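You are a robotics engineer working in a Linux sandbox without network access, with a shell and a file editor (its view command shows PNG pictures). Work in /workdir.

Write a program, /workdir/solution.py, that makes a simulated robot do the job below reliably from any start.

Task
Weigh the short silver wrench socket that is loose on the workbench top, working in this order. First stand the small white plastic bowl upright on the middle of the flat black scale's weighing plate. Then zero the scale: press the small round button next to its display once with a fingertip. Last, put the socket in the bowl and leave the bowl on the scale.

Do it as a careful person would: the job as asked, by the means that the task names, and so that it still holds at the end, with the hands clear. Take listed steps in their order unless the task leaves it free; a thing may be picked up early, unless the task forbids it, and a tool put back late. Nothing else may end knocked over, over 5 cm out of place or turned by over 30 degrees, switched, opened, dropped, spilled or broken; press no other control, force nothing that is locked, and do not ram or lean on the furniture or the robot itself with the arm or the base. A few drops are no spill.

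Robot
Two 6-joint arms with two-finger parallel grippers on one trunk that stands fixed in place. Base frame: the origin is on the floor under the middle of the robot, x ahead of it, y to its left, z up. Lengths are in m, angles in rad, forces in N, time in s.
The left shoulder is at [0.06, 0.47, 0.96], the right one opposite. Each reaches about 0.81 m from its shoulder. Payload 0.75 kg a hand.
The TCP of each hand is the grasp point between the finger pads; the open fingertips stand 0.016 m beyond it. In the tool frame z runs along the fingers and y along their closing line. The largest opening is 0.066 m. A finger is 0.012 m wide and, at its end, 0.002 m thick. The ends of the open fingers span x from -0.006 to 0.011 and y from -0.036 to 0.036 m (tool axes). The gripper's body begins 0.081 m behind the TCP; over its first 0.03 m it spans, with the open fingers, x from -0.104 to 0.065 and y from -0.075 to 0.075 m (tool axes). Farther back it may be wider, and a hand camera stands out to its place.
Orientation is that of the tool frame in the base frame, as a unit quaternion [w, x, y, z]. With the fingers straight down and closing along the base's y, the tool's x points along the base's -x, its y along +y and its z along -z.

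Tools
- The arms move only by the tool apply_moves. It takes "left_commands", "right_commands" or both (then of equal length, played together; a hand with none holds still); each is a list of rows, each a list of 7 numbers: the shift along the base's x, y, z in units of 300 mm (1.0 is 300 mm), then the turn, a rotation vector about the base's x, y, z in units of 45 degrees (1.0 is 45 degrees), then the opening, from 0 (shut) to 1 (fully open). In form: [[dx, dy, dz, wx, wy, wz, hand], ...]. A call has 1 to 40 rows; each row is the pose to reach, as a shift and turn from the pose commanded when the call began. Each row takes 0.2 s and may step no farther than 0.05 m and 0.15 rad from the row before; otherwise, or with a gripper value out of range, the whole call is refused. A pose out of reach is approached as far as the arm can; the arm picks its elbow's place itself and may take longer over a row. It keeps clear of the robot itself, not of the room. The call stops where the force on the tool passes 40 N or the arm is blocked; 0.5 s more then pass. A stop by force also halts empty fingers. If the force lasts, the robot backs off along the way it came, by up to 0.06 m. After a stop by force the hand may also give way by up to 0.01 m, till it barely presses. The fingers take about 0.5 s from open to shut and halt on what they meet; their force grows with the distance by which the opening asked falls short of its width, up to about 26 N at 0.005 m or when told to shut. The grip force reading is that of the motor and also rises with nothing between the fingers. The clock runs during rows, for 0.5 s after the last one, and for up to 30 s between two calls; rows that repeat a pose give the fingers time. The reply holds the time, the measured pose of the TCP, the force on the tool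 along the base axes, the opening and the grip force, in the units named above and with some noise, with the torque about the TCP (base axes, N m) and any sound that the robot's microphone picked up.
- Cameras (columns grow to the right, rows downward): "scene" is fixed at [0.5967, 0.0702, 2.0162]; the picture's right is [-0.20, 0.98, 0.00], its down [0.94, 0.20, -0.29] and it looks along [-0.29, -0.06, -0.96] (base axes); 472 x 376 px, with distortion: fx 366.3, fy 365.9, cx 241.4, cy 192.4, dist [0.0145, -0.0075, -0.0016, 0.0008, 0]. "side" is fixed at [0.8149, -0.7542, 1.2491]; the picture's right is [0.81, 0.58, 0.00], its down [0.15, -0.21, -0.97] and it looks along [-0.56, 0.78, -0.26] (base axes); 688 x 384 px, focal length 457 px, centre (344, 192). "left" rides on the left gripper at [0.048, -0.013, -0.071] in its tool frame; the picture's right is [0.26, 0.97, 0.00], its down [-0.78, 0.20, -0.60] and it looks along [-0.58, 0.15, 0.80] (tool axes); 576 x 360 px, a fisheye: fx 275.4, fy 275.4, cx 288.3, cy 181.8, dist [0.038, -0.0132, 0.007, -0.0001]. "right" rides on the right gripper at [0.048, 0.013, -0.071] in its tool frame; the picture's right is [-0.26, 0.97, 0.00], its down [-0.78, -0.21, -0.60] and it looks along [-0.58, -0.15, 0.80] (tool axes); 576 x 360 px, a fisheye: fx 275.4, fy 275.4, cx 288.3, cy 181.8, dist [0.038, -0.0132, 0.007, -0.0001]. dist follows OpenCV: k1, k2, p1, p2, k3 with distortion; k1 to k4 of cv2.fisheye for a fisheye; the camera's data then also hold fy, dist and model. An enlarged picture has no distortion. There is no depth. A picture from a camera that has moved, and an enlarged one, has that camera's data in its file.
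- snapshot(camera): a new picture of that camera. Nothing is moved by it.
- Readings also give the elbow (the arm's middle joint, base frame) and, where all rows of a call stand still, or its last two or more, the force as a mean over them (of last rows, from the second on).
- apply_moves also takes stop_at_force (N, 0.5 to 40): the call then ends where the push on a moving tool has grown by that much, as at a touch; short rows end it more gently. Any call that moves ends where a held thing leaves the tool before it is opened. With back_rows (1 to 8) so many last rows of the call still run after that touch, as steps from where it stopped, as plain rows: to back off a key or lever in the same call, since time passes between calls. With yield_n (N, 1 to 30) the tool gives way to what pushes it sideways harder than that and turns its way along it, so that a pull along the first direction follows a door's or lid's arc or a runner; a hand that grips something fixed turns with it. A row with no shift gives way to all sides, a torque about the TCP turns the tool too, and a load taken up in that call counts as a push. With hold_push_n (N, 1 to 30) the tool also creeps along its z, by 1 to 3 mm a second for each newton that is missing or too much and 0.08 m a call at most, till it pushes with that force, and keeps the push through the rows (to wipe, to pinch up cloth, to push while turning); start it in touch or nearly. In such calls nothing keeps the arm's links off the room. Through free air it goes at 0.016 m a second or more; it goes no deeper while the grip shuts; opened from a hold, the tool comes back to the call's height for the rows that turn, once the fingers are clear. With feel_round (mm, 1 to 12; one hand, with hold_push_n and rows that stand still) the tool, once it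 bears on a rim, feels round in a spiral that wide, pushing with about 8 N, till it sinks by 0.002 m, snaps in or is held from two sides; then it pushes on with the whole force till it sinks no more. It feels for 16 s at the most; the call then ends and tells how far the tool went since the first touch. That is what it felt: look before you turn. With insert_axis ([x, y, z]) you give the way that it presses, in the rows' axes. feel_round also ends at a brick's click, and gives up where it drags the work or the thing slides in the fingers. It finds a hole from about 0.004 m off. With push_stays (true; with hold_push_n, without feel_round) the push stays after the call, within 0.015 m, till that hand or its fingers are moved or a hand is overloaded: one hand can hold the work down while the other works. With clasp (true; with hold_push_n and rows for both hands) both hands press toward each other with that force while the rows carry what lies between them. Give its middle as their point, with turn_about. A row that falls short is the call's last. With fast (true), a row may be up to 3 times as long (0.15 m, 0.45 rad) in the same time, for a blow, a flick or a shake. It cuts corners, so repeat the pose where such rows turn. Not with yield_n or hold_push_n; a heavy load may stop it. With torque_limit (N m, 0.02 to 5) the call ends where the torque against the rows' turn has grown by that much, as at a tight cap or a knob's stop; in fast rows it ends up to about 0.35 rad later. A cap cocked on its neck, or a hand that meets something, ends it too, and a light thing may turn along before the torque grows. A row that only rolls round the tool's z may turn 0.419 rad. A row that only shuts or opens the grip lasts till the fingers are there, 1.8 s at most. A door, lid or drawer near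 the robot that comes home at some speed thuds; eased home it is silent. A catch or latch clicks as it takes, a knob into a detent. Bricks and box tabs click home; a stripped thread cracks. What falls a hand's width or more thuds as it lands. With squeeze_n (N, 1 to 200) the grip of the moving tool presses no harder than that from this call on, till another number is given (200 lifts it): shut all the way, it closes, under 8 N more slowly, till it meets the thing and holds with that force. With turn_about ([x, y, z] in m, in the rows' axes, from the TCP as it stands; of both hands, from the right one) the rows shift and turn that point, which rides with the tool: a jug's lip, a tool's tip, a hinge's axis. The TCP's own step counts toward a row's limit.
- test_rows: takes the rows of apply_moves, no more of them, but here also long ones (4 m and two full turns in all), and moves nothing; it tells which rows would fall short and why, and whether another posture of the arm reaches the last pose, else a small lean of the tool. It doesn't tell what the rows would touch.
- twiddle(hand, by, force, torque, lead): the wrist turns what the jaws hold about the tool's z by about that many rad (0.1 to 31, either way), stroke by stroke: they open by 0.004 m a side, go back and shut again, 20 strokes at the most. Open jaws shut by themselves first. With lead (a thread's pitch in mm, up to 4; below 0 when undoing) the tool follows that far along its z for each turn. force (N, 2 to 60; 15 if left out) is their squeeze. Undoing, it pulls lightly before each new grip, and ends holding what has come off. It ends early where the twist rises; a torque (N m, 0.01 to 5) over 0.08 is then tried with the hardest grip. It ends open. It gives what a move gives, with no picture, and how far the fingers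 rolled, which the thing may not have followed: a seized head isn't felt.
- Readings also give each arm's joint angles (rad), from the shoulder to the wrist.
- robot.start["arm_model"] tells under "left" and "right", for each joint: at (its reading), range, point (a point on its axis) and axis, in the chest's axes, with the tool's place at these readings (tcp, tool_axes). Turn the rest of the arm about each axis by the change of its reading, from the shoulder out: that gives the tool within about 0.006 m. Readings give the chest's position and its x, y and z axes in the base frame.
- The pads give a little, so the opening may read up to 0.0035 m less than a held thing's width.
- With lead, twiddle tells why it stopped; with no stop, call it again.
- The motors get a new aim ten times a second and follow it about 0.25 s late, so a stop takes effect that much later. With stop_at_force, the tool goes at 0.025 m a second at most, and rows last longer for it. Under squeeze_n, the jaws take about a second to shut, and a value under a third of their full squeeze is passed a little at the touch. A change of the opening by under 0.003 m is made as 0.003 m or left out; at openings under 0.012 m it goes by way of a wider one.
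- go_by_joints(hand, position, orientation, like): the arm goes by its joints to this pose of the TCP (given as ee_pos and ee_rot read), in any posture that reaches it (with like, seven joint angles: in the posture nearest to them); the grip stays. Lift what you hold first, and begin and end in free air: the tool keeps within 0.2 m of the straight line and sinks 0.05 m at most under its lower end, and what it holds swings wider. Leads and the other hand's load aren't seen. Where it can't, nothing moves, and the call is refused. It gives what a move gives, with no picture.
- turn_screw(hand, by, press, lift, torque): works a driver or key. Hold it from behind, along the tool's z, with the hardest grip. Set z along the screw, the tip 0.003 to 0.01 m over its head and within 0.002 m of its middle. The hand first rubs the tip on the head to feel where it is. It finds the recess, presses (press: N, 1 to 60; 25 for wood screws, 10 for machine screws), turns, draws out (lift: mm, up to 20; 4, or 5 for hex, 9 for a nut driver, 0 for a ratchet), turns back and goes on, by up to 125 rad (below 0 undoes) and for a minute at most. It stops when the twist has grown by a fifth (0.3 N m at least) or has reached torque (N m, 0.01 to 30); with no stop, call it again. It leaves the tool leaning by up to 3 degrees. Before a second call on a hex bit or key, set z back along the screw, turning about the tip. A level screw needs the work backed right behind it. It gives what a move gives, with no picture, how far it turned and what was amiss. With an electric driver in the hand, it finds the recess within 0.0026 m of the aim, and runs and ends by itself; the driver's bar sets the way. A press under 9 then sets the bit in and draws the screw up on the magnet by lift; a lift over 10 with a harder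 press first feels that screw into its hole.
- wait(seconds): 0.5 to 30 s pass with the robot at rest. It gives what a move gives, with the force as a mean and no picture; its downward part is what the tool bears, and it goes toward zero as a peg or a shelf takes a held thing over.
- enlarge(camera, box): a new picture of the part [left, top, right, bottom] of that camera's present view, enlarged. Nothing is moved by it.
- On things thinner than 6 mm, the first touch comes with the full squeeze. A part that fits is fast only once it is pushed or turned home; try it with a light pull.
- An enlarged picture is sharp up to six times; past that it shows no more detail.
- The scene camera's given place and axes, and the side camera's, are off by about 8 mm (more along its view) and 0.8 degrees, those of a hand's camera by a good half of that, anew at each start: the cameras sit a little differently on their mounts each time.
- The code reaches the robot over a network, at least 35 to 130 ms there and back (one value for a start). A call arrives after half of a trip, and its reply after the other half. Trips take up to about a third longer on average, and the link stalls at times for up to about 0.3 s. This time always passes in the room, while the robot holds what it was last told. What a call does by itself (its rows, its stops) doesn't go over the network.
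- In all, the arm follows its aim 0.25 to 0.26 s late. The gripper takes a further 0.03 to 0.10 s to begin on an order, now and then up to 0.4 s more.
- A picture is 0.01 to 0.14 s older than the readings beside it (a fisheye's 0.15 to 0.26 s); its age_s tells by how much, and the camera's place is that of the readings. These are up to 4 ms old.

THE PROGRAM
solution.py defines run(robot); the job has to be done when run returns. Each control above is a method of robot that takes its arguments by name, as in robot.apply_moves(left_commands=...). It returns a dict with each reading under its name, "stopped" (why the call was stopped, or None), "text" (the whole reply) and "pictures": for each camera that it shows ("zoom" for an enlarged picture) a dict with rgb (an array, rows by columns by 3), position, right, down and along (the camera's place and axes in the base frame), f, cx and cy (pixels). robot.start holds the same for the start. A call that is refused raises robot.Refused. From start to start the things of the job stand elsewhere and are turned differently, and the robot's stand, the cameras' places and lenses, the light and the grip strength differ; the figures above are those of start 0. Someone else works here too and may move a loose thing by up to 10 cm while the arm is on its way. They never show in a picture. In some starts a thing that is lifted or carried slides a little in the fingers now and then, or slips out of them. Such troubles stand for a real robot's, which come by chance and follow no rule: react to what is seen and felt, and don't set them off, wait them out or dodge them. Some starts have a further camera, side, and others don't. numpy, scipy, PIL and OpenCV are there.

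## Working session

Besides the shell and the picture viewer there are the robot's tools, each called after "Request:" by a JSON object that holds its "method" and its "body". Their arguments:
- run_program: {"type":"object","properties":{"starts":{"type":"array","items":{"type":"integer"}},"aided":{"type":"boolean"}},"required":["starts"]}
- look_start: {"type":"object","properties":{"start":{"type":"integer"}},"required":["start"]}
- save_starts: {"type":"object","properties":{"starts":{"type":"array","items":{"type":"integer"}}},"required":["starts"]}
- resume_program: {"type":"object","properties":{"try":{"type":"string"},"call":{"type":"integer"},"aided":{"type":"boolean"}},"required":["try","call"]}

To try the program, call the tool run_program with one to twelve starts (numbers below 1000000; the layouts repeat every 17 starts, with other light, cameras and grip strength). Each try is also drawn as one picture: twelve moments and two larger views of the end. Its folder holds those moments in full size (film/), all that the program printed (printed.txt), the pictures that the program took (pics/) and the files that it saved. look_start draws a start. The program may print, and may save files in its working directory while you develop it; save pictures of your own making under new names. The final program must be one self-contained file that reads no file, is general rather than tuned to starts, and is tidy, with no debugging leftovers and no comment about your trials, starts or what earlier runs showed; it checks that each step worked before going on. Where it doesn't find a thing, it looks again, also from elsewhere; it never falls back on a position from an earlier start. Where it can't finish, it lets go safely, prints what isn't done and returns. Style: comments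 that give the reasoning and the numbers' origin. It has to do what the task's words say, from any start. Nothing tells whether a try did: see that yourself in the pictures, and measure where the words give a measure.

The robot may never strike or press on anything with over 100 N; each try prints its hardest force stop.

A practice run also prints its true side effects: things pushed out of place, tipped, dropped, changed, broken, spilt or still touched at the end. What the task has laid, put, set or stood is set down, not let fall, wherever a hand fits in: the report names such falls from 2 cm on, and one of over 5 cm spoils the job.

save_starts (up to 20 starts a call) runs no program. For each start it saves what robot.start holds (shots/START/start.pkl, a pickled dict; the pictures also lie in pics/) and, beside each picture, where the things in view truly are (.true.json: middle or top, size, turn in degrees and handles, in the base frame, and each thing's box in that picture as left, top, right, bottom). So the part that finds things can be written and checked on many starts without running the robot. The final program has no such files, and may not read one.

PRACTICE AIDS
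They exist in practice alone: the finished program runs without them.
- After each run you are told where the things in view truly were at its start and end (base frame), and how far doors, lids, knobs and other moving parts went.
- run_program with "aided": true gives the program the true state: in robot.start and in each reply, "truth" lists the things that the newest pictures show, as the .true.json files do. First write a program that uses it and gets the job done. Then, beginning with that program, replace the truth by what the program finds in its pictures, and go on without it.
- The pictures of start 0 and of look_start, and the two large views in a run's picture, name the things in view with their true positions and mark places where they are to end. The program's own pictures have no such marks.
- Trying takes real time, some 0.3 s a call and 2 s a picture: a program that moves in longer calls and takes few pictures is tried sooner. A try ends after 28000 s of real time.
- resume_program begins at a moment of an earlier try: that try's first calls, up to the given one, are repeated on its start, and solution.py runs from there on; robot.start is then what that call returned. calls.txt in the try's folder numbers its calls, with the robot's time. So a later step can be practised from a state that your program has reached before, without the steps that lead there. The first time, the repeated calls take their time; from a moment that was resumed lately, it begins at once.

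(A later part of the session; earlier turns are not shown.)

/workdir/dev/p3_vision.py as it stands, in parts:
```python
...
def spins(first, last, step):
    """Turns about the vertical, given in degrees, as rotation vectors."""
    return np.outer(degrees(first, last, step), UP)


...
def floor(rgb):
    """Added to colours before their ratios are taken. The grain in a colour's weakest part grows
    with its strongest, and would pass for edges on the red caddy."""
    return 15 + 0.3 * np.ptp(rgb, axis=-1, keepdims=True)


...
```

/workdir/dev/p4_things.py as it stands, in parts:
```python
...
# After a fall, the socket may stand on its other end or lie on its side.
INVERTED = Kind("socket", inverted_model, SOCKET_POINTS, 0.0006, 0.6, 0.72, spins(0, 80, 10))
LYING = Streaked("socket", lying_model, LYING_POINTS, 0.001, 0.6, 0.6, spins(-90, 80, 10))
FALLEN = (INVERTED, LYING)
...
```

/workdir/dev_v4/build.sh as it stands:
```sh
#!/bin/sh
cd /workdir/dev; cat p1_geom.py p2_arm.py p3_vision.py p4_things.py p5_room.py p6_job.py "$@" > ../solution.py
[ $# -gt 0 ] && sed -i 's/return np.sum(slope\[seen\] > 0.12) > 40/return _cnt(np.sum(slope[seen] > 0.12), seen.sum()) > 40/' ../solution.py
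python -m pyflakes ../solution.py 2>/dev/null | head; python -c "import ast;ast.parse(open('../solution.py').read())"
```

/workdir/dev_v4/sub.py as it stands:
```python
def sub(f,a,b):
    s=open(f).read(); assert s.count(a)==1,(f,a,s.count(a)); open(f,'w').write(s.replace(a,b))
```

```bash
cd /workdir/dev; cat p5_room.py; cat dbg.py
```

```text
# ----------------------------------------------------------------------------- the room

# Where things are looked for: the part of a standing-height bench that the arms can reach.
REACHABLE, REACHABLE_HALF = np.array([0.55, 0.0, 0.9]), (0.3, 0.65)
CADDY_WALL, CADDY_HANDLE = 0.11, 0.19   # heights of the red tool caddy, the one tall neighbour
EMPTY = 0.0006                          # shut fingers read 0; on the bowl's wall, 1.5 to 5 mm
MOVED = 0.008                           # two looks at a thing that stays agree within 3 mm
CLUTTER = 0.035                         # hammers, pliers and the socket are lower than this


class Room:
    """Where things are, as the scene camera has it. Its frame is the frame of the survey."""

    def __init__(self, robot):
        self.robot = robot
        self.hands = [Hand(robot, side, self) for side in ("left", "right")]
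        self.whole = View(robot.start["pictures"]["scene"])
        self.scale = self.bowl = self.caddy = self.before = None
        self.bench = REACHABLE[2]

    def view(self, about=None, half=None):
        """A new picture from above: all of it, or enlarged to `half` metres round a point."""
        if about is None:
            view = self.whole = View(self.robot.snapshot(camera="scene")["pictures"]["scene"])
        else:
            limit = np.array(self.whole.rgb.shape[1::-1])
            size = min(2 * half * self.whole.pixels_per_metre(about), limit.min())
            corner = np.clip(self.whole.project(about) - size / 2, 0, limit - size)
            box = [int(v) for v in (*corner, *(corner + size))]
            view = View(self.robot.enlarge(camera="scene", box=box)["pictures"]["zoom"])
        for hand in self.hands:
            hand.hide(view)
        return view

    def top(self, kind, point):
        """How high the top of such a thing is when it stands there."""
        raised = (kind is not SCALE and self.scale is not None
                  and np.all(np.abs(self.scale.local(point)[:2]) < SCALE_HALF))
        return self.bench + kind.height + SCALE_HEIGHT * (0.5 if kind is PROPPED else raised)

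    def stood(self, thing, view):
        """Size tells distance to a few per cent only, so a thing is slid along the line of
        sight until it stands on what is under it. The bench is where the scale was first seen."""
        if self.scale is None:
            self.bench = thing.p[2] - SCALE_HEIGHT
        p = view.at_height(thing.p, self.top(thing.kind, thing.p))
        return Thing(p, rot_z(bearing(thing.R[:, 0])), thing.kind, thing.score)

    def cover_bowl(self, view, kind, margin=0.005):
        """Marks what the bowl hides in a picture in which something else is looked for."""
        if self.bowl is not None and kind not in BOWLS:
            view.cover(self.bowl.at(BOWL_POINTS), margin)
        return view

    def check(self, kinds, guess, half):
        """A close look for a thing round a guess."""
        view = self.cover_bowl(self.view(guess.p, kinds[0].radius + half + 0.02), kinds[0])
        return locate(kinds, view, guess, half)

    def moved(self, thing):
        """Whether a thing has left its place; None where an arm hides too much of that."""
        kind = thing.kind
        view = self.cover_bowl(self.view(thing.p, kind.radius + 0.04), kind)
        seen = kind.locate(view, thing, 0.02, seen=0.2)
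        if seen is not None:
            return flat(self.stood(seen, view).p - thing.p) > MOVED
        return kind.in_view(view, thing) > 0.27 or None

    def likely(self, view, kind, middle, half):
        """The places of a stretch of the bench that look most like a thing."""
        turns, sizes = (spins(0, 350, 10), (0.94, 1.0, 1.06)) if kind is SCALE else (kind.turns, (1.0,))
        return search(view, kind.model, Pose([*middle[:2], self.bench + kind.height]), half,
                      np.clip(kind.radius / 20, 0.002, 0.006), UP, turns, sizes, 4)

    def changes(self, view):
        """The places where the bench looks most unlike it did in the picture `before`.
        The grain makes a difference of 10 grey levels, a socket on light wood one of 40."""
        frame = Pose([*REACHABLE[:2], self.bench + SOCKET_HEIGHT])
        now, seen, points = view.plane(frame, REACHABLE_HALF, 0.004)
        then, was_seen, _ = self.before.plane(frame, REACHABLE_HALF, 0.004)
        change = now - then - cv2.GaussianBlur(now - then, (0, 0), 5)       # the arms' shadows are broad
        change = cv2.GaussianBlur((change ** 2).sum(axis=2) * (seen & was_seen), (0, 0), 2.5)
        return [Pose(points[i, j]) for i, j in summits(change, 11, 4) if change[i, j] > 20 ** 2]

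    def find(self, kinds, guess):
        """Looks where the thing was, where something has changed, and all over the bench.
        A fallen socket's outlines are plain ones, so it counts only where something has changed."""
        distinct = [kind for kind in kinds if kind not in FALLEN]
        thing = guess and self.check(distinct, guess, 0.03)
        if thing is None:
            view = self.cover_bowl(self.view(), kinds[0])
            if kinds is SOCKETS and self.before is not None:
                thing = surest(self.check(kinds, place, 0.02) for place in self.changes(view))
            thing = thing or convincing(self.check(distinct, place, 0.015)
                                        for place in self.likely(view, kinds[0], REACHABLE, REACHABLE_HALF))
        return thing and self.stood(thing, self.whole)

    def bowl_filled(self):
        """The empty bowl's floor is blank; the socket's gleams and hole are anything but."""
        floor = Pose(self.bowl.at([0, 0, BOWL_FLOOR + SOCKET_RADIUS - BOWL_HEIGHT]))
        rgb, seen, points = self.view(self.bowl.p, 0.09).plane(floor, (0.04, 0.04), 0.001)
        through = self.whole.at_height(points, self.bowl.p[2]) - self.bowl.p
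        seen &= np.linalg.norm(through, axis=2) < RIM - 0.007       # not behind the rim
        seen &= np.linalg.norm(points - floor.p, axis=2) < 0.036
        slope = np.hypot(*np.gradient(cv2.GaussianBlur(np.log(rgb.mean(axis=2) + 15), (0, 0), 0.7)))
        return np.sum(slope[seen] > 0.12) > 40

    def map_caddy(self):
        """The caddy's footprint is what looks red both at bench height and at its wall's top."""
        view, red, anywhere = self.view(), True, False
        for height in (0.0, CADDY_WALL):
            rgb, seen, points = view.plane(Pose([*REACHABLE[:2], self.bench + height]), (0.5, 0.8), 0.005)
            r, g, b = np.moveaxis(rgb, 2, 0)
            here = seen & (r > 1.8 * g + 15) & (g - b < 0.2 * (r - b))     # redder than any wood
            here = ndimage.binary_fill_holes(ndimage.binary_closing(here, iterations=3))
            red, anywhere = red & (here | ~seen), anywhere | here
        parts, count = ndimage.label(ndimage.binary_opening(red & anywhere, iterations=4))
        if count:
            cells = points[parts == 1 + np.argmax(np.bincount(parts.ravel())[1:])][:, :2]
            self.caddy = ConvexHull(cells).equations

    def gap(self, points, clutter=0.0):
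        """How far each point is from the bench, the scale, the caddy and the standing bowl.
        On the way (with `clutter`, a height) the bowl counts as solid and 2 cm broader."""
        height = points[..., 2] - self.bench
        gap = height - clutter
        if self.scale is not None:
            p = self.scale.local(points)
            gap = np.minimum(gap, np.maximum((np.abs(p[..., :2]) - SCALE_HALF).max(-1), p[..., 2]))
        if self.caddy is not None:
            outside = (points[..., :2] @ self.caddy[:, :2].T + self.caddy[:, 2]).max(-1)
            gap = np.minimum(gap, np.maximum(outside, height - CADDY_WALL))
            gap = np.minimum(gap, np.maximum(outside + 0.07, height - CADDY_HANDLE))
        if self.bowl is not None:
            p = self.bowl.local(points)
            solid = np.maximum(np.hypot(p[..., 0], p[..., 1]) - RIM - 0.02, p[..., 2])
            gap = np.minimum(gap, solid if clutter else wall_gap(p))
        return gap


def wall_gap(points):
    """The distance of points in the bowl's frame from its wall, which is 3 mm thick."""
    p = np.stack([np.hypot(points[..., 0], points[..., 1]) - RIM + 0.0015, points[..., 2]], -1)
    wall = np.array([FOOT - RIM, -BOWL_HEIGHT])
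    along = np.clip(p @ wall / (wall @ wall), 0, 1)
    return np.linalg.norm(p - along[..., None] * wall, axis=-1) - 0.0015


class Hand(Arm):
    """An arm with its camera, its shape and what it holds."""

    def __init__(self, robot, side, room):
        super().__init__(robot, side)
        self.room = room
        self.mount = None               # the camera in the tool frame
        self.mount_match = 0.0          # how well the fingers' outlines bear that out
        self.load = np.empty((0, 3))    # points of the held thing in the tool frame
        self.origin = None              # where that was gripped
        self.adjusted = False
        self.calibrate(robot.start["pictures"][side])

    def points(self, width=None):
        width = max(self.width, self.opening) if width is None else width
        return np.vstack([hand_points(self.side, width), self.load])

    def hide(self, view):
        """Marks what this arm hides from the scene camera."""
        tool, q = self.pose, self.inverse(self.read)
        points = hand_points(self.side, self.width)
        for part in (points[:, 0] > -0.04, (points[:, 0] < -0.03) & (points[:, 2] < -0.08)):
            view.cover(tool.at(points[part]))
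        base = self.shoulder + self.shift
        elbow = base + self.upper * (rot_z(q[0]) @ rot_y(-q[1]))[:, 0]
        links = [base, elbow, base + self.wrist(tool), tool.at([0, 0, -0.12])]
        ball = 0.04 * unit(list(itertools.product((-1, 1), repeat=3)))
        for a, b in zip(links, links[1:]):
            view.cover(np.vstack([a + ball, b + ball]))

    def picture(self):
        self.take(self.robot.wait(seconds=0.5))     # the picture lags the arm by a quarter second
        return self.robot.snapshot(camera=self.side)["pictures"][self.side]

    def calibrate(self, picture):
        """The camera sits up to a centimetre off its given place; the open fingers show where."""
        given = self.read.inverse() @ View.given(picture)
        view, model, tool = View(picture, given), finger_model(self.width), Pose([0, 0, 0])
        guesses = search(view, model, tool, (0.014, 0.014), 0.0007, sizes=np.linspace(0.86, 1.14, 8))
        fit = max((Fit(view, model, guess, 0.002, 0.0004, (0.005, 0.008), tool) for guess in guesses),
                  key=lambda fit: fit.score)
        if fit.match >= self.mount_match:
            self.mount, self.mount_match = fit.pose.inverse() @ given, fit.match

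    def view(self):
        picture = self.picture()
        view = View(picture, self.pose @ self.mount)
        for sign in (-1, 1):
            corners = self.pose.at(finger_corners(FINGER, self.width, sign))
            for section in zip(corners, corners[1:]):
                view.cover(np.vstack(section), 0.02)
        return view

    def adjust(self, seen, known):
        """Takes the difference between a thing as this hand saw it and as it is known to stand
        for the hand's own error, and returns the thing. The scale tells the hand's whole turn,
        the bowl its tilt; but 8 degrees are more than a hand is off by, so then the bowl leans."""
        tool, turn, p, R = self.pose.p, np.eye(3), known.p, known.R
        if seen.kind is SCALE:
            turn = known.R @ seen.R.T
        elif seen.kind in SOCKETS:
            R = rot_z(bearing(seen.R[:, 0]))
        elif angle(seen.R[:, 2], known.R[:, 2]) < np.radians(8):
            turn = align(seen.R[:, 2], known.R[:, 2])
        else:
            p, R = self.room.whole.at_height(p, self.room.top(PROPPED, p)), seen.R
        self.skew = turn @ self.skew
        self.shift, self.adjusted = self.shift + p - (tool + turn @ (seen.p - tool)), True
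        for hand in self.room.hands:    # most of the shift is the scene camera's error, which both share
            hand.shift = hand.shift if hand.adjusted else self.shift
        return Thing(p, R, seen.kind)

    def follow(self, path):
        super().follow(path)
        self.check_load()

    def check_load(self):
        if len(self.load) and self.width < EMPTY:
            raise Trouble(f"the {self.side} hand has lost what it held")

    def release(self, opening):
        self.load, self.origin = np.empty((0, 3)), None
        self.grip(min(opening, FULL_OPENING))

    def travel(self, goal, step=0.035):
        """To a pose by the joints' direct way, lifted only as far as it takes to keep 3 cm clear of
        everything, so that a load which slips has no long fall. Near the ends it keeps what
        clearance they have."""
        points, clutter = self.points(), 0.02 if len(self.load) else CLUTTER
        direct = [self.to_true(self.forward(q)) for q in np.linspace(self.aim, self.joints(goal), 25)]

        def gap(pose):
            return self.room.gap(pose.at(points), clutter).min()

        levels, ends = [], [(end.p, gap(end)) for end in (direct[0], goal)]
        for pose in direct:
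            wanted = min(0.03, *(clear + 0.4 * flat(pose.p - p) for p, clear in ends))
            blocked = [lift for lift in np.arange(0, 0.25, 0.005)
                       if gap(self.above(pose, lift)) < wanted - 0.003]
            levels.append(pose.p[2] + max(blocked, default=-0.005) + 0.005)
        gone = np.cumsum([0] + [a.distance(b) for a, b in zip(direct, direct[1:])])
        levels = np.max(levels - 1.2 * np.abs(gone[:, None] - gone), axis=1)    # no steeper than 50 degrees
        self.glide([*(self.above(pose, level - pose.p[2]) for pose, level in zip(direct, levels)), goal], step)

    def park(self, outward=0.0):
        """High up in front of its own shoulder, out of the scene camera's way."""
        heading = outward * np.sign(self.shoulder[1])
        goal = self.to_true(Pose(self.shoulder + rot_z(heading) @ [0.2, 0, 0.2], leaning(heading, 0)))
        if self.pose.distance(goal) > 0.03:
            self.travel(goal)
        if not self.anchored:
            self.anchor(goal)


# ---- DEV WRAPPER
import pickle, traceback, time, os
_OUT=open('log.txt','w'); _T={}; _F0={}; _N=[0]; _clock=[0]; _VIEWS=[]
np.set_printoptions(linewidth=200,suppress=True,precision=1)
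def say(*a): _OUT.write('%5.1f '%_clock[0]+' '.join(str(x) for x in a)+'\n'); _OUT.flush()
_print=print
def print(*a): say('PRINT',*a); _print(*a)
class _R:
    def __init__(s,r): s.r=r; s.start=r.start; s.Refused=r.Refused; s.note(r.start)
    def note(s,d):
        _clock[0]=d.get('clock',_clock[0]); _F0.update({k:d[k+'_contact_force'] for k in ('left','right') if k+'_contact_force' in d})
        for t in d.get('truth') or []:
            o=_T.get(t['name']); _T[t['name']]=t
            if o and 'centre' in o and np.linalg.norm(np.array(t['centre'])-o['centre'])>0.003: say('    TRUE',t['name'],np.array(t['centre'])*1e3,'by',(np.array(t['centre'])-o['centre'])*1e3,'tilt',t.get('tilt'),'yaw',t.get('yaw'))
    def __getattr__(s,n):
        f=getattr(s.r,n)
        def g(**k):
            d=f(**k); s.note(d); _N[0]+=1
            if d.get('stopped') or 'short' in d['text'] or 'sound' in d['text']: say('CALL',_N[0],n,d.get('stopped'),[l for l in d['text'].split('\n') if 'short' in l or 'sound' in l])
            for p in (d.get('pictures') or {}).values(): p['call']=_N[0]; p['truth']=dict(_T); _VIEWS.append(p)
            return d
        return g
def _truth(kind):
    t=_T.get({'bowl':'plastic bowl','socket':'socket','scale':'parts scale'}[kind.name])
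    return None if t is None else (np.array(t['centre'])+[0,0,kind.height/2],t.get('tilt'))
_fits=[]; _Fi=Fit.__init__
def _fi(s,*a,**k): _Fi(s,*a,**k); _fits.append(s)
Fit.__init__=_fi
_loc=Kind.locate; _LOC=[]
def _locate(s,view,guess,half,*a,**k):
    del _fits[:]; r=(_sl if s is LYING else _loc)(s,view,guess,half,*a,**k); t=_truth(s)
    F=sorted(_fits,key=lambda f:-f.score); f=next((f for f in F if r and np.array_equal(f.pose.p,r.p)),F[0])
    say('  locate#%d'%_N[0],s.name+{INVERTED:'-in',LYING:'-ly',PROPPED:'-pr'}.get(s,''),'hand' if view.model=='fisheye' else 'scene','OK' if r else 'NONE','seen %.2f match %.2f'%(f.seen,f.match),'-guess',(f.pose.p-guess.p)*1e3,'tilt %.1f'%np.degrees(angle(f.pose.R[:,2],UP)),*(('-true',(f.pose.p-t[0])*1e3,t[1]) if t else ()))
    im=view.rgb[:,:,::-1].astype(np.uint8).copy()
    W=f.pose.at(s.model(f.pose.local(view.camera.p)).points)
    for p,h in zip(view.project(W),view.sees(W)): cv2.circle(im,tuple(np.rint(np.clip(p,-999,9999)*8).astype(int).tolist()),10,(0,255,0) if h else (0,0,255),-1,cv2.LINE_AA,3)
    cv2.imwrite('fit_%03d_%s.jpg'%(_N[0],s.name+{INVERTED:'in',LYING:'ly',PROPPED:'pr'}.get(s,'')),im)
    _LOC.append(dict(call=_N[0],kind=s.name,camera=(view.camera.p,view.camera.R),covers=list(view.covers),guess=(guess.p,guess.R),half=half,a=a,k=k,found=r and (r.p,r.R)))
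    return r
Kind.locate=_locate
_sloc=Streaked.locate
class _FF: pass
def _sl(s,view,guess,half,seen=None,**k):
    m=s.match; s.match=-9; r=_sloc(s,view,guess,half,seen=-1); s.match=m
    f=_FF(); f.pose=Pose(r.p,r.R); f.seen=s.in_view(view,r); f.match=r.score/max(np.sqrt(f.seen),1e-3); f.score=r.score; _fits.append(f)
    return r if f.match>=s.match and f.seen>=(seen or s.seen) else None
Streaked.locate=lambda s,*a,**k: _locate(s,*a,**k)
def _wrap(c,n,after):
    f=getattr(c,n)
    def g(s,*a,**k):
        r=f(s,*a,**k); after(s,r,*a,**k); return r
    setattr(c,n,g)
def _qd(s,g):
    q=s.joints(g); return 'lean %.0f bend %.2f'%(np.degrees(angle(g.R[:,2],-UP)),q[2])
_wrap(Arm,'glide',lambda s,r,p,*a: say('  move#%d'%_N[0],s.side[0],'to',p[-1].p*1e3,_qd(s,p[-1]),'err',(s.pose.p-p[-1].p)*1e3,'F',np.array(_F0.get(s.side)),'w %.4f'%s.width))
_wrap(Arm,'settle',lambda s,r,g,*a: say('  settle',(s.pose.p-g.p)*1e3))
_wrap(Arm,'grip',lambda s,r,o: say('  grip',o,s.width))
_wrap(Hand,'calibrate',lambda s,r,p: say('calib',s.side,'%.2f'%s.mount_match))
_wrap(Hand,'adjust',lambda s,r,*a: say('  adjust',s.side[0],s.shift*1e3,np.degrees(rot_vector(s.skew))))
_wrap(Room,'find',lambda s,r,k,g=None: say('find',k[0].name,r and r.p*1e3))
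_wrap(Room,'map_caddy',lambda s,r: say('caddy',s.caddy is not None and (s.scale.p[:2]@s.caddy[:,:2].T+s.caddy[:,2]).max()*1e3))
_wrap(Job,'bowl_stands',lambda s,r,*a: say('off centre',r,(s.room.bowl.p-s.room.scale.at(PLATE))[:2]*1e3))
_wrap(Room,'moved',lambda s,r,t: say('  moved?',t.kind.name,r))
_wrap(Job,'relay',lambda s,r,so,c,o: say('relay %.4f'%c,r and r.p*1e3))
_wrap(Room,'bowl_filled',lambda s,r: say('filled',r))
def _cnt(a,b): say('  count',a,b); return a
_sz=shows_zero
def shows_zero(v,s): r=_sz(v,s); say('  zero?',r); return r
_ch=cheapest
def cheapest(o,w=None):
    t=time.time(); r=_ch(o,w)
    if w: say('plan',w,[x.side if isinstance(x,Hand) else round(float(x),4) for x in r if not isinstance(x,Pose)],'%.1fs'%(time.time()-t))
    return r
_LAG=[]
_wrap(Arm,'follow',lambda s,r,path: _LAG.append((s.side,False,len(s.load),s.anchored,s.inverse(s.command),s.inverse(s.read),s.way.copy(),np.array(path))))
_run=run
def run(robot):
    try: _run(_R(robot))
    except Exception: print(traceback.format_exc())
    say('END',_N[0],'calls',len(_VIEWS),'pictures')
    pickle.dump((_VIEWS,_LOC),open('views.pkl','wb')); pickle.dump(_LAG,open('lag.pkl','wb'))
```

```bash
cd /workdir/dev; cat p6_job.py; cat fault.py f_sock.py f_bowl.py; cat sm.sh lg.sh
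```

```text
# ----------------------------------------------------------------------------- the job

PINCH_DEPTH = 0.018     # of the fingertips under the rim: half of the pads' length
CENTRED = 0.010         # the plate leaves 27 mm round the bowl's foot; a third of that is the middle
HAND_ERROR = 0.02       # the scene camera and a hand seldom disagree by more about a place
LONGEST_FALL = 0.046    # 5 cm are too much, and the hand's height may be 4 mm off
STEPS = ("standing the bowl on the scale", "zeroing the scale", "putting the socket in the bowl")


def pinch(around, along, sign):
    """A hand's pose in the bowl's frame when it pinches the wall at the bearing `around`,
    leaning by `along` in the rim's direction, with its camera to one side or the other."""
    out, forward, _ = rot_z(around).T
    up_wall = np.sin(WALL_LEAN) * out + np.cos(WALL_LEAN) * UP
    closing = sign * np.cross(forward, up_wall)
    fingers = np.sin(along) * forward - np.cos(along) * up_wall
    R = np.column_stack([np.cross(closing, fingers), closing, fingers])
    return Pose((RIM - 0.0015) * out - PINCH_DEPTH * up_wall - R @ TIP, R)


def backed(pose, by):
    return pose.shifted(-by * pose.R[:, 2])


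def cheapest(options, what=None):
    """Of (cost, ...) options, the cheapest. With `what`, having none is a trouble."""
    best = min(options, key=lambda option: option[0], default=None)
    if best is None and what:
        raise Trouble(f"no hand can {what}")
    return best


class Job:
    def __init__(self, robot):
        self.room = Room(robot)
        self.hands = self.room.hands
        self.socket = None          # where it was last seen, once the third step has begun
        self.doubted = []           # things that were thought to have been moved
        self.carries = self.presses_made = self.steps_done = 0
        self.read_zero = None       # the display as the hand saw it after its press

    # ---- looking

    def survey(self):
        for hand in self.hands:
            hand.opening = FULL_OPENING
            for outward in (0.0, -0.4, 0.4):    # other backgrounds for the dark fingers
                if hand.mount_match < 0.85:
                    hand.park(outward)
                    hand.calibrate(hand.picture())
            hand.park()
        self.room.scale = self.find(SCALES, None)
        self.room.map_caddy()

    def find(self, kinds, guess):
        """From above; then with the arms swung out of the way; then with the hands' cameras."""
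        thing = self.room.find(kinds, guess)
        if thing is None:
            for hand in self.hands:
                hand.park(0.6)
            thing = self.room.find(kinds, guess)
            for hand in self.hands:
                hand.park()
        for hand in self.hands:
            thing = thing or self.sweep(hand, kinds)
        if thing is None:
            raise Trouble(f"the {kinds[0].name} is not to be seen")
        return thing

    def sweep(self, hand, kinds):
        """Leaning by 30 degrees, a hand's camera looks straight down at half a metre of bench."""
        room, thing = self.room, None
        for heading in -np.sign(hand.shoulder[1]) * degrees(5, 55, 25):
            spot = hand.shoulder + 0.5 * rot_z(heading)[:, 0]
            hand.travel(Pose([*spot[:2], room.bench + CADDY_HANDLE + 0.05], leaning(heading, 0.5)))
            view = room.cover_bowl(hand.view(), kinds[0], 0.04)
            thing = surest(kind.locate(view, place, 0.015, tilt=0.06)
                           for kind in kinds for place in room.likely(view, kind, spot, (0.2, 0.2)))
            if thing is not None and thing.score > 0.75:    # nothing else vouches for it here
                thing = room.stood(thing, view)
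                break
            thing = None
        hand.park()
        return thing

    def moved(self, known, suspect=False):
        """Whether someone has moved a thing; `suspect` decides where the scene camera cannot.
        A thing that was doubted before and then found at the same place again is trusted."""
        moved = self.room.moved(known)
        if not (suspect if moved is None else moved) or any(
                old.kind is known.kind and flat(old.p - known.p) < MOVED / 2 for old in self.doubted):
            return False
        self.doubted.append(known)
        return True

    def confirm(self, known, suspect=False):
        if self.moved(known, suspect):
            raise Trouble(f"the {known.kind.name} has been moved")

    def sight(self, hand, kinds, known, half, wary=False):
        """Looks at a thing with the hand's camera and corrects the hand by it. At the end of a
        long way (`wary`) a thing that someone has moved must not be taken for the hand's error."""
        view = self.room.cover_bowl(hand.view(), kinds[0], 0.04)
        seen = locate(kinds, view, known, half, tilt=0.06, depth=0.5 * half)
        if seen is None:
            raise Trouble(f"the {kinds[0].name} is not where it was")
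        if wary:
            self.confirm(known, flat(seen.p - known.p) > HAND_ERROR)
        return hand.adjust(seen, known), view

    def in_hand(self, hand, kind, held):
        """How the thing lies in the fingers now: it may have slid. They hide most of the bowl."""
        view = hand.view()
        hand.check_load()
        seen = kind.locate(view, hand.pose @ held, 0.015, tilt=0.08, depth=0.008, seen=kind.seen / 2)
        if seen is not None:
            held = hand.pose.inverse() @ seen
        hand.load = held.at(kind.points)
        return held

    def lift(self, hand, thing, widths):
        """Shuts the fingers, raises the thing by 3 cm and returns its pose in the hand."""
        hand.grip(0.0)
        if not widths[0] < hand.width < widths[1]:
            raise Trouble(f"the fingers missed the {thing.kind.name}")
        held = hand.pose.inverse() @ thing
        hand.load, hand.origin = held.at(thing.kind.points), hand.pose
        hand.rise(0.03, 0.008)
        return self.in_hand(hand, thing.kind, held)

    def set_down(self, hand, held, place, opening):
        """Sets a held thing upright on a place, aiming low by the hand's 2 mm of error."""
        R = hand.pose.R @ held.R
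        leave = Pose(place - 0.002 * UP, align(R[:, 2], UP) @ R) @ held.inverse()
        hand.move(hand.above(leave, 0.015), 0.008)
        hand.move(leave, 0.004)
        hand.release(opening)

    # ---- first step: the bowl onto the plate

    def bowl_stands(self):
        """A bowl that is filled, or that won't come nearer, is not lifted again for a trifle."""
        room = self.room
        room.bowl = self.find(BOWLS, room.bowl)         # first, as it may hide much of the scale
        room.scale = self.find(SCALES, room.scale)
        room.bowl = room.stood(room.bowl, room.whole)
        within = CENTRED if self.socket is None and self.carries < 3 else 1.5 * CENTRED
        return flat(room.bowl.p - room.scale.at(PLATE)) < within

    def on_plate(self, hand, bowl, grasp, bend=0.35):
        """How short of the plate's middle a hand must stay with this grasp, and the bowl's pose
        there, turned with the arm; or None. The other hand can then make up the rest. Up to 5 cm
        short, the bowl stands safely and keeps off the button."""
        p = self.room.scale.at(PLATE) + BOWL_HEIGHT * UP
        heading = bearing(p - hand.shoulder)
        R = rot_z(heading - bearing(bowl.p - hand.shoulder)) @ align(bowl.R[:, 2], UP) @ bowl.R
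        for short in np.arange(0, 0.051, 0.005):
            stand = Thing(p - short * rot_z(heading)[:, 0], R, BOWL)
            if hand.reaches(stand @ grasp, bend):
                return short, stand
        return None

    def pinches(self, hand, bowl, like=None):
        """Upright fingers hold best, the camera sees most from the high side, and a centimetre
        short of the middle counts as much as 20 degrees of lean."""
        points = hand_points(hand.side, 0.05)
        for way in itertools.product(degrees(0, 345, 15), degrees(-40, 40, 10), (-1, 1)):
            grasp = pinch(*way)
            take = bowl @ grasp
            end = (hand.reaches(take) and hand.reaches(backed(take, 0.08), 0.2)
                   and self.on_plate(hand, bowl, grasp))
            if end and end[0] < 0.036:
                leave = end[1] @ grasp
                if min(self.room.gap(pose.at(points)).min() for pose in (take, leave)) > 0.006:
                    yield (3 * abs(way[1]) - take.R[2, 0] + hand.strain(take) + hand.strain(leave)
                           + 100 * end[0] + (10 * take.distance(like) if like else 0)), hand, take

    def carry_bowl(self):
        room, bowl, what = self.room, self.room.bowl, "carry the bowl to the plate"
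        _, hand, take = cheapest((way for hand in self.hands for way in self.pinches(hand, bowl)), what)
        hand.travel(backed(take, 0.08))
        bowl = room.bowl = self.sight(hand, BOWLS, bowl, 0.05, wary=True)[0]
        _, hand, take = cheapest(self.pinches(hand, bowl, take), what)
        hand.opening = 0.055
        hand.move(backed(take, 0.04))
        self.sight(hand, BOWLS, bowl, 0.02)
        hand.move(take, 0.008)
        hand.settle(take, 0.004)
        room.bowl = self.read_zero = None
        held = self.lift(hand, Thing(bowl.p, bowl.R, BOWL), (EMPTY, 0.009))

        def stand():
            end = self.on_plate(hand, hand.pose @ held, held.inverse(), 0.2)
            if end is None:
                raise Trouble(f"the plate is out of the {hand.side} hand's reach")
            return end[1]

        for _ in range(3):
            hand.travel(hand.above(stand() @ held.inverse(), 0.03), 0.025)
            held = self.in_hand(hand, BOWL, held)
            if not self.moved(room.scale):
                break
            hand.travel(hand.above(hand.origin, 0.05), 0.025)       # out of the camera's way
            room.scale = room.find(SCALES, room.scale) or room.scale
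        else:
            raise Trouble("the scale does not stay in its place")
        # The scale is placed by the scene camera; seen by it too, the bowl shares its error.
        hanging = hand.pose @ held
        seen = room.check([BOWL], hanging, 2 * HAND_ERROR)
        if seen is not None:
            hand.shift = hand.shift + room.whole.at_height(seen.p, hanging.p[2]) - hanging.p
        bowl = stand()
        self.set_down(hand, held, bowl.p, 0.045)
        room.bowl, self.carries = bowl, self.carries + 1
        hand.rise(0.055)
        hand.opening = FULL_OPENING
        hand.park()

    # ---- second step: the button

    def display_zero(self):
        return shows_zero(self.room.view(self.room.scale.at(DISPLAY), 0.05), self.room.scale)

    def zeroed(self):
        """The button is pressed again only where a camera reads a weight and none reads zero."""
        readings = [self.read_zero, self.display_zero()] if self.presses_made else [False]
        return True in readings or False not in readings

    def presses(self, hand):
        scale = self.room.scale
        button = scale.at(BUTTON)
        heading, points = bearing(button - hand.shoulder), hand_points(hand.side, 0.0)
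        for lean, turn in itertools.product(degrees(5, 45, 5), degrees(-180, 165, 15)):
            # With no turn the camera looks along the display's edge and reads it.
            R = leaning(heading, lean, heading - bearing(scale.R[:, 0]) + turn)
            press = Pose(button - R @ TIP, R)
            if (hand.reaches(hand.above(press, 0.03)) and hand.reaches(press)
                    and self.room.gap(press.at(points[points[:, 2] < -0.01])).min() > 0.012):
                yield 2 * lean + abs(turn) + hand.strain(press), hand, press

    def press_button(self):
        """The bowl is checked up to the last moment: the zero is worth nothing without it."""
        scale, bowl = self.room.scale, self.room.bowl
        if self.presses_made == 4:
            raise Trouble("the button does not zero the scale")
        _, hand, press = cheapest(itertools.chain(*map(self.presses, self.hands)), "reach the button")
        hand.opening = 0.0
        hand.travel(hand.above(press, 0.06))
        self.confirm(bowl)
        self.sight(hand, SCALES, scale, 0.05, wary=True)
        hand.move(press.shifted(0.025 * UP))
        _, view = self.sight(hand, SCALES, scale, 0.015)
        self.confirm(bowl)
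        if not (self.presses_made and shows_zero(view, scale)):
            # The button travels 2 mm and the aim may be 3 mm off. The arm's give turns what is left
            # into 1 to 2 N a millimetre; at long reach the button's spring needs 7 mm of that.
            depth = 0.015 if self.presses_made else 0.012
            self.presses_made += 1
            hand.move(press.shifted(-depth * UP), 0.004)
            hand.move(press.shifted(0.03 * UP), 0.008)
            _, view = self.sight(hand, SCALES, scale, 0.015)
        self.read_zero = shows_zero(view, scale)
        hand.rise(0.04)
        hand.opening = FULL_OPENING
        hand.park()

    # ---- third step: the socket into the bowl

    def grasps(self, hand, socket, overlap):
        """The fingers close level and reach down the socket's sides by `overlap`."""
        heading, points = bearing(socket.p - hand.shoulder), hand_points(hand.side, 0.05)
        for lean, swing in itertools.product(degrees(5, 45, 5), degrees(-90, 90, 10)):
            R = leaning(heading + swing, lean)
            take = Pose(socket.p - (overlap - 0.002) * UP - R @ (TIP - [0, 0, 0.002]), R)
            # A lying socket is taken square: by its sides or by its ends.
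            askew = abs(np.sin(2 * (heading + swing - bearing(socket.R[:, 0])))) * (socket.kind is LYING)
            if askew < 0.6 and hand.reaches(take):
                gap = self.room.gap(take.at(points))
                if gap.min() > 0.002 and gap[points[:, 2] < -0.01].min() > 0.008:
                    yield 2 * abs(lean - 0.25) + abs(swing) + 4 * askew + hand.strain(take), take

    def drops(self, hand, load):
        """Ways to hold the socket in the bowl. The farther the bowl, the more the hand must
        lean to reach it, and the sooner it meets the rim: the rest of the way is a fall."""
        bowl = self.room.bowl
        heading, points = bearing(bowl.p - hand.shoulder), hand_points(hand.side, 0.032)
        floor = bowl.at([0, 0, BOWL_FLOOR - BOWL_HEIGHT])
        for lean, ahead in itertools.product(degrees(10, 46, 2), np.arange(0, 0.021, 0.005)):
            R = leaning(heading, lean)
            turned = load @ R.T
            foot = np.r_[turned.mean(axis=0)[:2], turned[:, 2].min()]
            for fall in np.arange(0, LONGEST_FALL + 0.001, 0.002):
                pose = Pose(floor + ahead * rot_z(heading)[:, 0] + fall * UP - foot, R)
                if not hand.reaches(pose, 0.22):
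                    break
                gap = self.room.gap(pose.at(points)).min()
                if gap > 0.004:
                    tilt = np.ptp(turned[:, 2]) - SOCKET_HEIGHT
                    yield (fall + 0.5 * max(0.0, 0.01 - gap) + 0.05 * ahead + 0.1 * tilt
                           + 0.002 * hand.strain(pose)), pose
                    if gap > 0.01:
                        break

    def ways(self, hand, socket):
        """A deep grip holds best, a shallow one reaches farthest into the bowl. A lying socket
        must be taken below its axis. The costs are in metres of fall."""
        for overlap in (0.019,) if socket.kind is LYING else (0.016, 0.012, 0.009):
            grasp = cheapest(self.grasps(hand, socket, overlap))
            if grasp is not None:
                drop = cheapest(self.drops(hand, grasp[1].local(socket.at(socket.kind.points))))
                yield (drop[0] if drop else 0.1) + 0.001 * grasp[0] - 0.4 * overlap, hand, overlap

    def relay(self, socket, cost, other):
        """A bare spot beside the scale from which the other hand, being nearer to the bowl,
        would set the socket down at least a centimetre lower; or None. The chrome shows best
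        on a dark ground, which is worth up to 10 cm more of reach."""
        room = self.room
        if cost < 0.005:
            return None
        view, spots = room.view(), []
        # Abreast of the scale's middle part there is sure to be bench, not floor.
        for x, y, side in itertools.product(np.arange(-0.05, 0.07, 0.01), np.arange(0.15, 0.25, 0.01), (-1, 1)):
            p = room.scale.p + [x, side * y, socket.kind.height - SCALE_HEIGHT]
            rgb, seen, _ = view.plane(Pose(p - socket.kind.height * UP), (0.018, 0.018), 0.002)
            far = max(flat(p - hand.shoulder) for hand in self.hands)
            if seen.all() and far < 0.71:   # farther off, a hand must lean by over 40 degrees
                tone = np.log(rgb + 15)
                spots.append((far + 0.1 * flat(p - socket.p) + 0.1 * tone.mean()
                              + 0.5 * tone.std(axis=(0, 1)).max(), p))
        if not spots:
            return None
        spot = Thing(cheapest(spots)[1], socket.R, socket.kind)
        onward = cheapest(self.ways(other, spot))
        return spot if onward and onward[0] < cost - 0.01 else None

    def carry_socket(self):
        room, what = self.room, "reach the socket"
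        socket = self.socket = self.find(SOCKETS, self.socket)
        room.before = room.before or room.view()
        cost, hand, overlap = cheapest((way for hand in self.hands for way in self.ways(hand, socket)), what)
        spot = self.relay(socket, cost, next(other for other in self.hands if other is not hand))
        overlap = max(overlap, 0.014) if spot else overlap
        _, take = cheapest(self.grasps(hand, socket, overlap), what)
        hand.travel(hand.above(backed(take, 0.04), 0.04))
        socket, _ = self.sight(hand, SOCKETS, socket, 0.04, wary=True)
        _, take = cheapest(self.grasps(hand, socket, 0.019 if socket.kind is LYING else overlap), what)
        hand.move(hand.above(backed(take, 0.02), 0.015))
        self.sight(hand, [socket.kind], socket, 0.015)
        hand.opening = 0.05
        hand.move(take, 0.006)
        hand.settle(take, 0.0025)
        held = self.lift(hand, socket, (0.018, 0.036))

        if spot:
            turn = rot_z(bearing(spot.p - hand.shoulder) - bearing(socket.p - hand.shoulder))
            spot = self.socket = Thing(spot.p, turn @ socket.R, socket.kind)
            hand.travel(hand.above(spot @ held.inverse(), 0.03), 0.025)
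            self.set_down(hand, self.in_hand(hand, socket.kind, held), spot.p, hand.width + 0.015)
        else:
            _, leave = cheapest(self.drops(hand, hand.load), "reach into the bowl")
            depth = room.bowl.p[2] - leave.at(hand.load)[:, 2].min()
            hand.travel(hand.above(leave, depth + 0.018), 0.03)
            self.sight(hand, BOWLS, room.bowl, 0.04, wary=True)
            self.in_hand(hand, socket.kind, held)
            _, leave = cheapest(self.drops(hand, hand.load), "reach into the bowl")
            hand.move(hand.above(leave, 0.018), 0.008)
            hand.move(leave, 0.004)
            hand.release(hand.width + 0.006)
        hand.rise(0.09, 0.01)
        hand.opening = FULL_OPENING
        hand.park()

    # ---- keeping order

    def next_step(self):
        """What a fresh look tells is to be done next; None when the job is done."""
        self.steps_done = 0
        if self.room.scale is None:
            return self.survey
        if not self.bowl_stands():
            return self.carry_bowl
        self.steps_done = 1
        if self.socket is None and not self.zeroed():
            return self.press_button
        self.steps_done = 2
        if self.socket is None or not self.room.bowl_filled() or self.display_zero():
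            return self.carry_socket
        return None

    def retire(self):
        """Sets down what a hand still holds where it was taken, and clears the hands away."""
        for hand in self.hands:
            try:
                if hand.origin is not None and hand.width > EMPTY:
                    hand.rise(0.02)
                    hand.travel(hand.above(hand.origin, 0.02))
                    hand.move(hand.origin, 0.005)
            except Trouble as trouble:
                print(f"While setting down: {trouble}.")
            if hand.origin is not None:
                hand.release(hand.width + 0.012)
            if hand.pose.p[2] < self.room.bench + 0.13:
                hand.rise(0.07)
            hand.opening = FULL_OPENING
            hand.park()


def run(robot):
    job, troubles = Job(robot), []      # those since the last step that went through
    for _ in range(24):     # five rounds if all goes well, and one or two for each mishap
        try:
            if troubles:
                job.retire()
            step = job.next_step()
            if step is None:
                print("Done: the socket is in the bowl, on the scale that was zeroed with that bowl.")
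                return
            step()
            troubles.clear()
        except (Trouble, robot.Refused) as error:
            print(f"Trouble: {error}.")
            troubles.append(str(error))
            if troubles.count(str(error)) == 6:     # so often, it is no mishap
                break
    with contextlib.suppress(Trouble, robot.Refused):
        job.retire()
    print(f"Not done: {', '.join(STEPS[job.steps_done:])}.")

# ---- DEV: let go on the way, to practise the recovery
import zlib
_F={'left':1}
_travel=Hand.travel
def _ftravel(s,goal,step=0.035):
    rng=np.random.default_rng(zlib.crc32(s.robot.start['pictures']['scene']['rgb'].tobytes()))
    if len(s.load)==FAULT_POINTS and _F['left']:
        _F['left']-=1; share=rng.uniform(*FAULT_SHARE); send=s.send
        def cut(goals):
            del s.send
            s.send(goals[:max(1,int(share*len(goals)))]); s.opening=s.width+0.012; s.send([s.command]*2); s.opening=0.0; s.send([s.command]*4)
            say('FAULT at share %.2f'%share,s.pose.p*1e3)
            s.restart(s.read,False)
            raise Trouble('dev drop')
        s.send=cut
    return _travel(s,goal,step)
Hand.travel=_ftravel
FAULT_POINTS=24; FAULT_SHARE=(0.1,0.8)
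FAULT_POINTS=48; FAULT_SHARE=(0.3,0.8)
#!/bin/sh
# summary of the logs of one run
for d in /workdir/runs/$1_start*; do echo "== $(basename $d)"; grep -E "PRINT|FAULT|CALL|END|NONE|moved\? .* (True|None)|relay .* \[|Traceback" $d/log.txt | sed 's/  */ /g; s/\[ /[/g' | cut -c1-${2:-150}; done
#!/bin/sh
sed 's/ F \[[^]]*\]//; s/  */ /g; s/ top [0-9.]*//; s/\[ /[/g' /workdir/runs/$1/log.txt | cut -c1-${2:-140}
```

```bash
cd /workdir/dev; python - <<'E'
from sub import sub
sub('p3_vision.py','''    """Added to colours before their ratios are taken. The grain in a colour's weakest part grows
    with its strongest, and would pass for edges on the red caddy."""
    return 15 + 0.3''','''    """Added to colours before their ratios are taken, or the grain would pass for edges: on the
    black mat, and on the red caddy, since it grows with a colour's strongest part."""
    return 27 + 0.3''')
sub('p4_things.py','0.0006, 0.6, 0.72, spins(0, 80, 10))','0.0006, 0.6, 0.68, spins(0, 80, 10))')
sub('p4_things.py','0.001, 0.6, 0.6, spins(-90, 80, 10))','0.001, 0.6, 0.58, spins(-90, 80, 10))')
E
cp -r /workdir/dev /workdir/dev_v5; ./build.sh dbg.py
```

```text
(no output)
```

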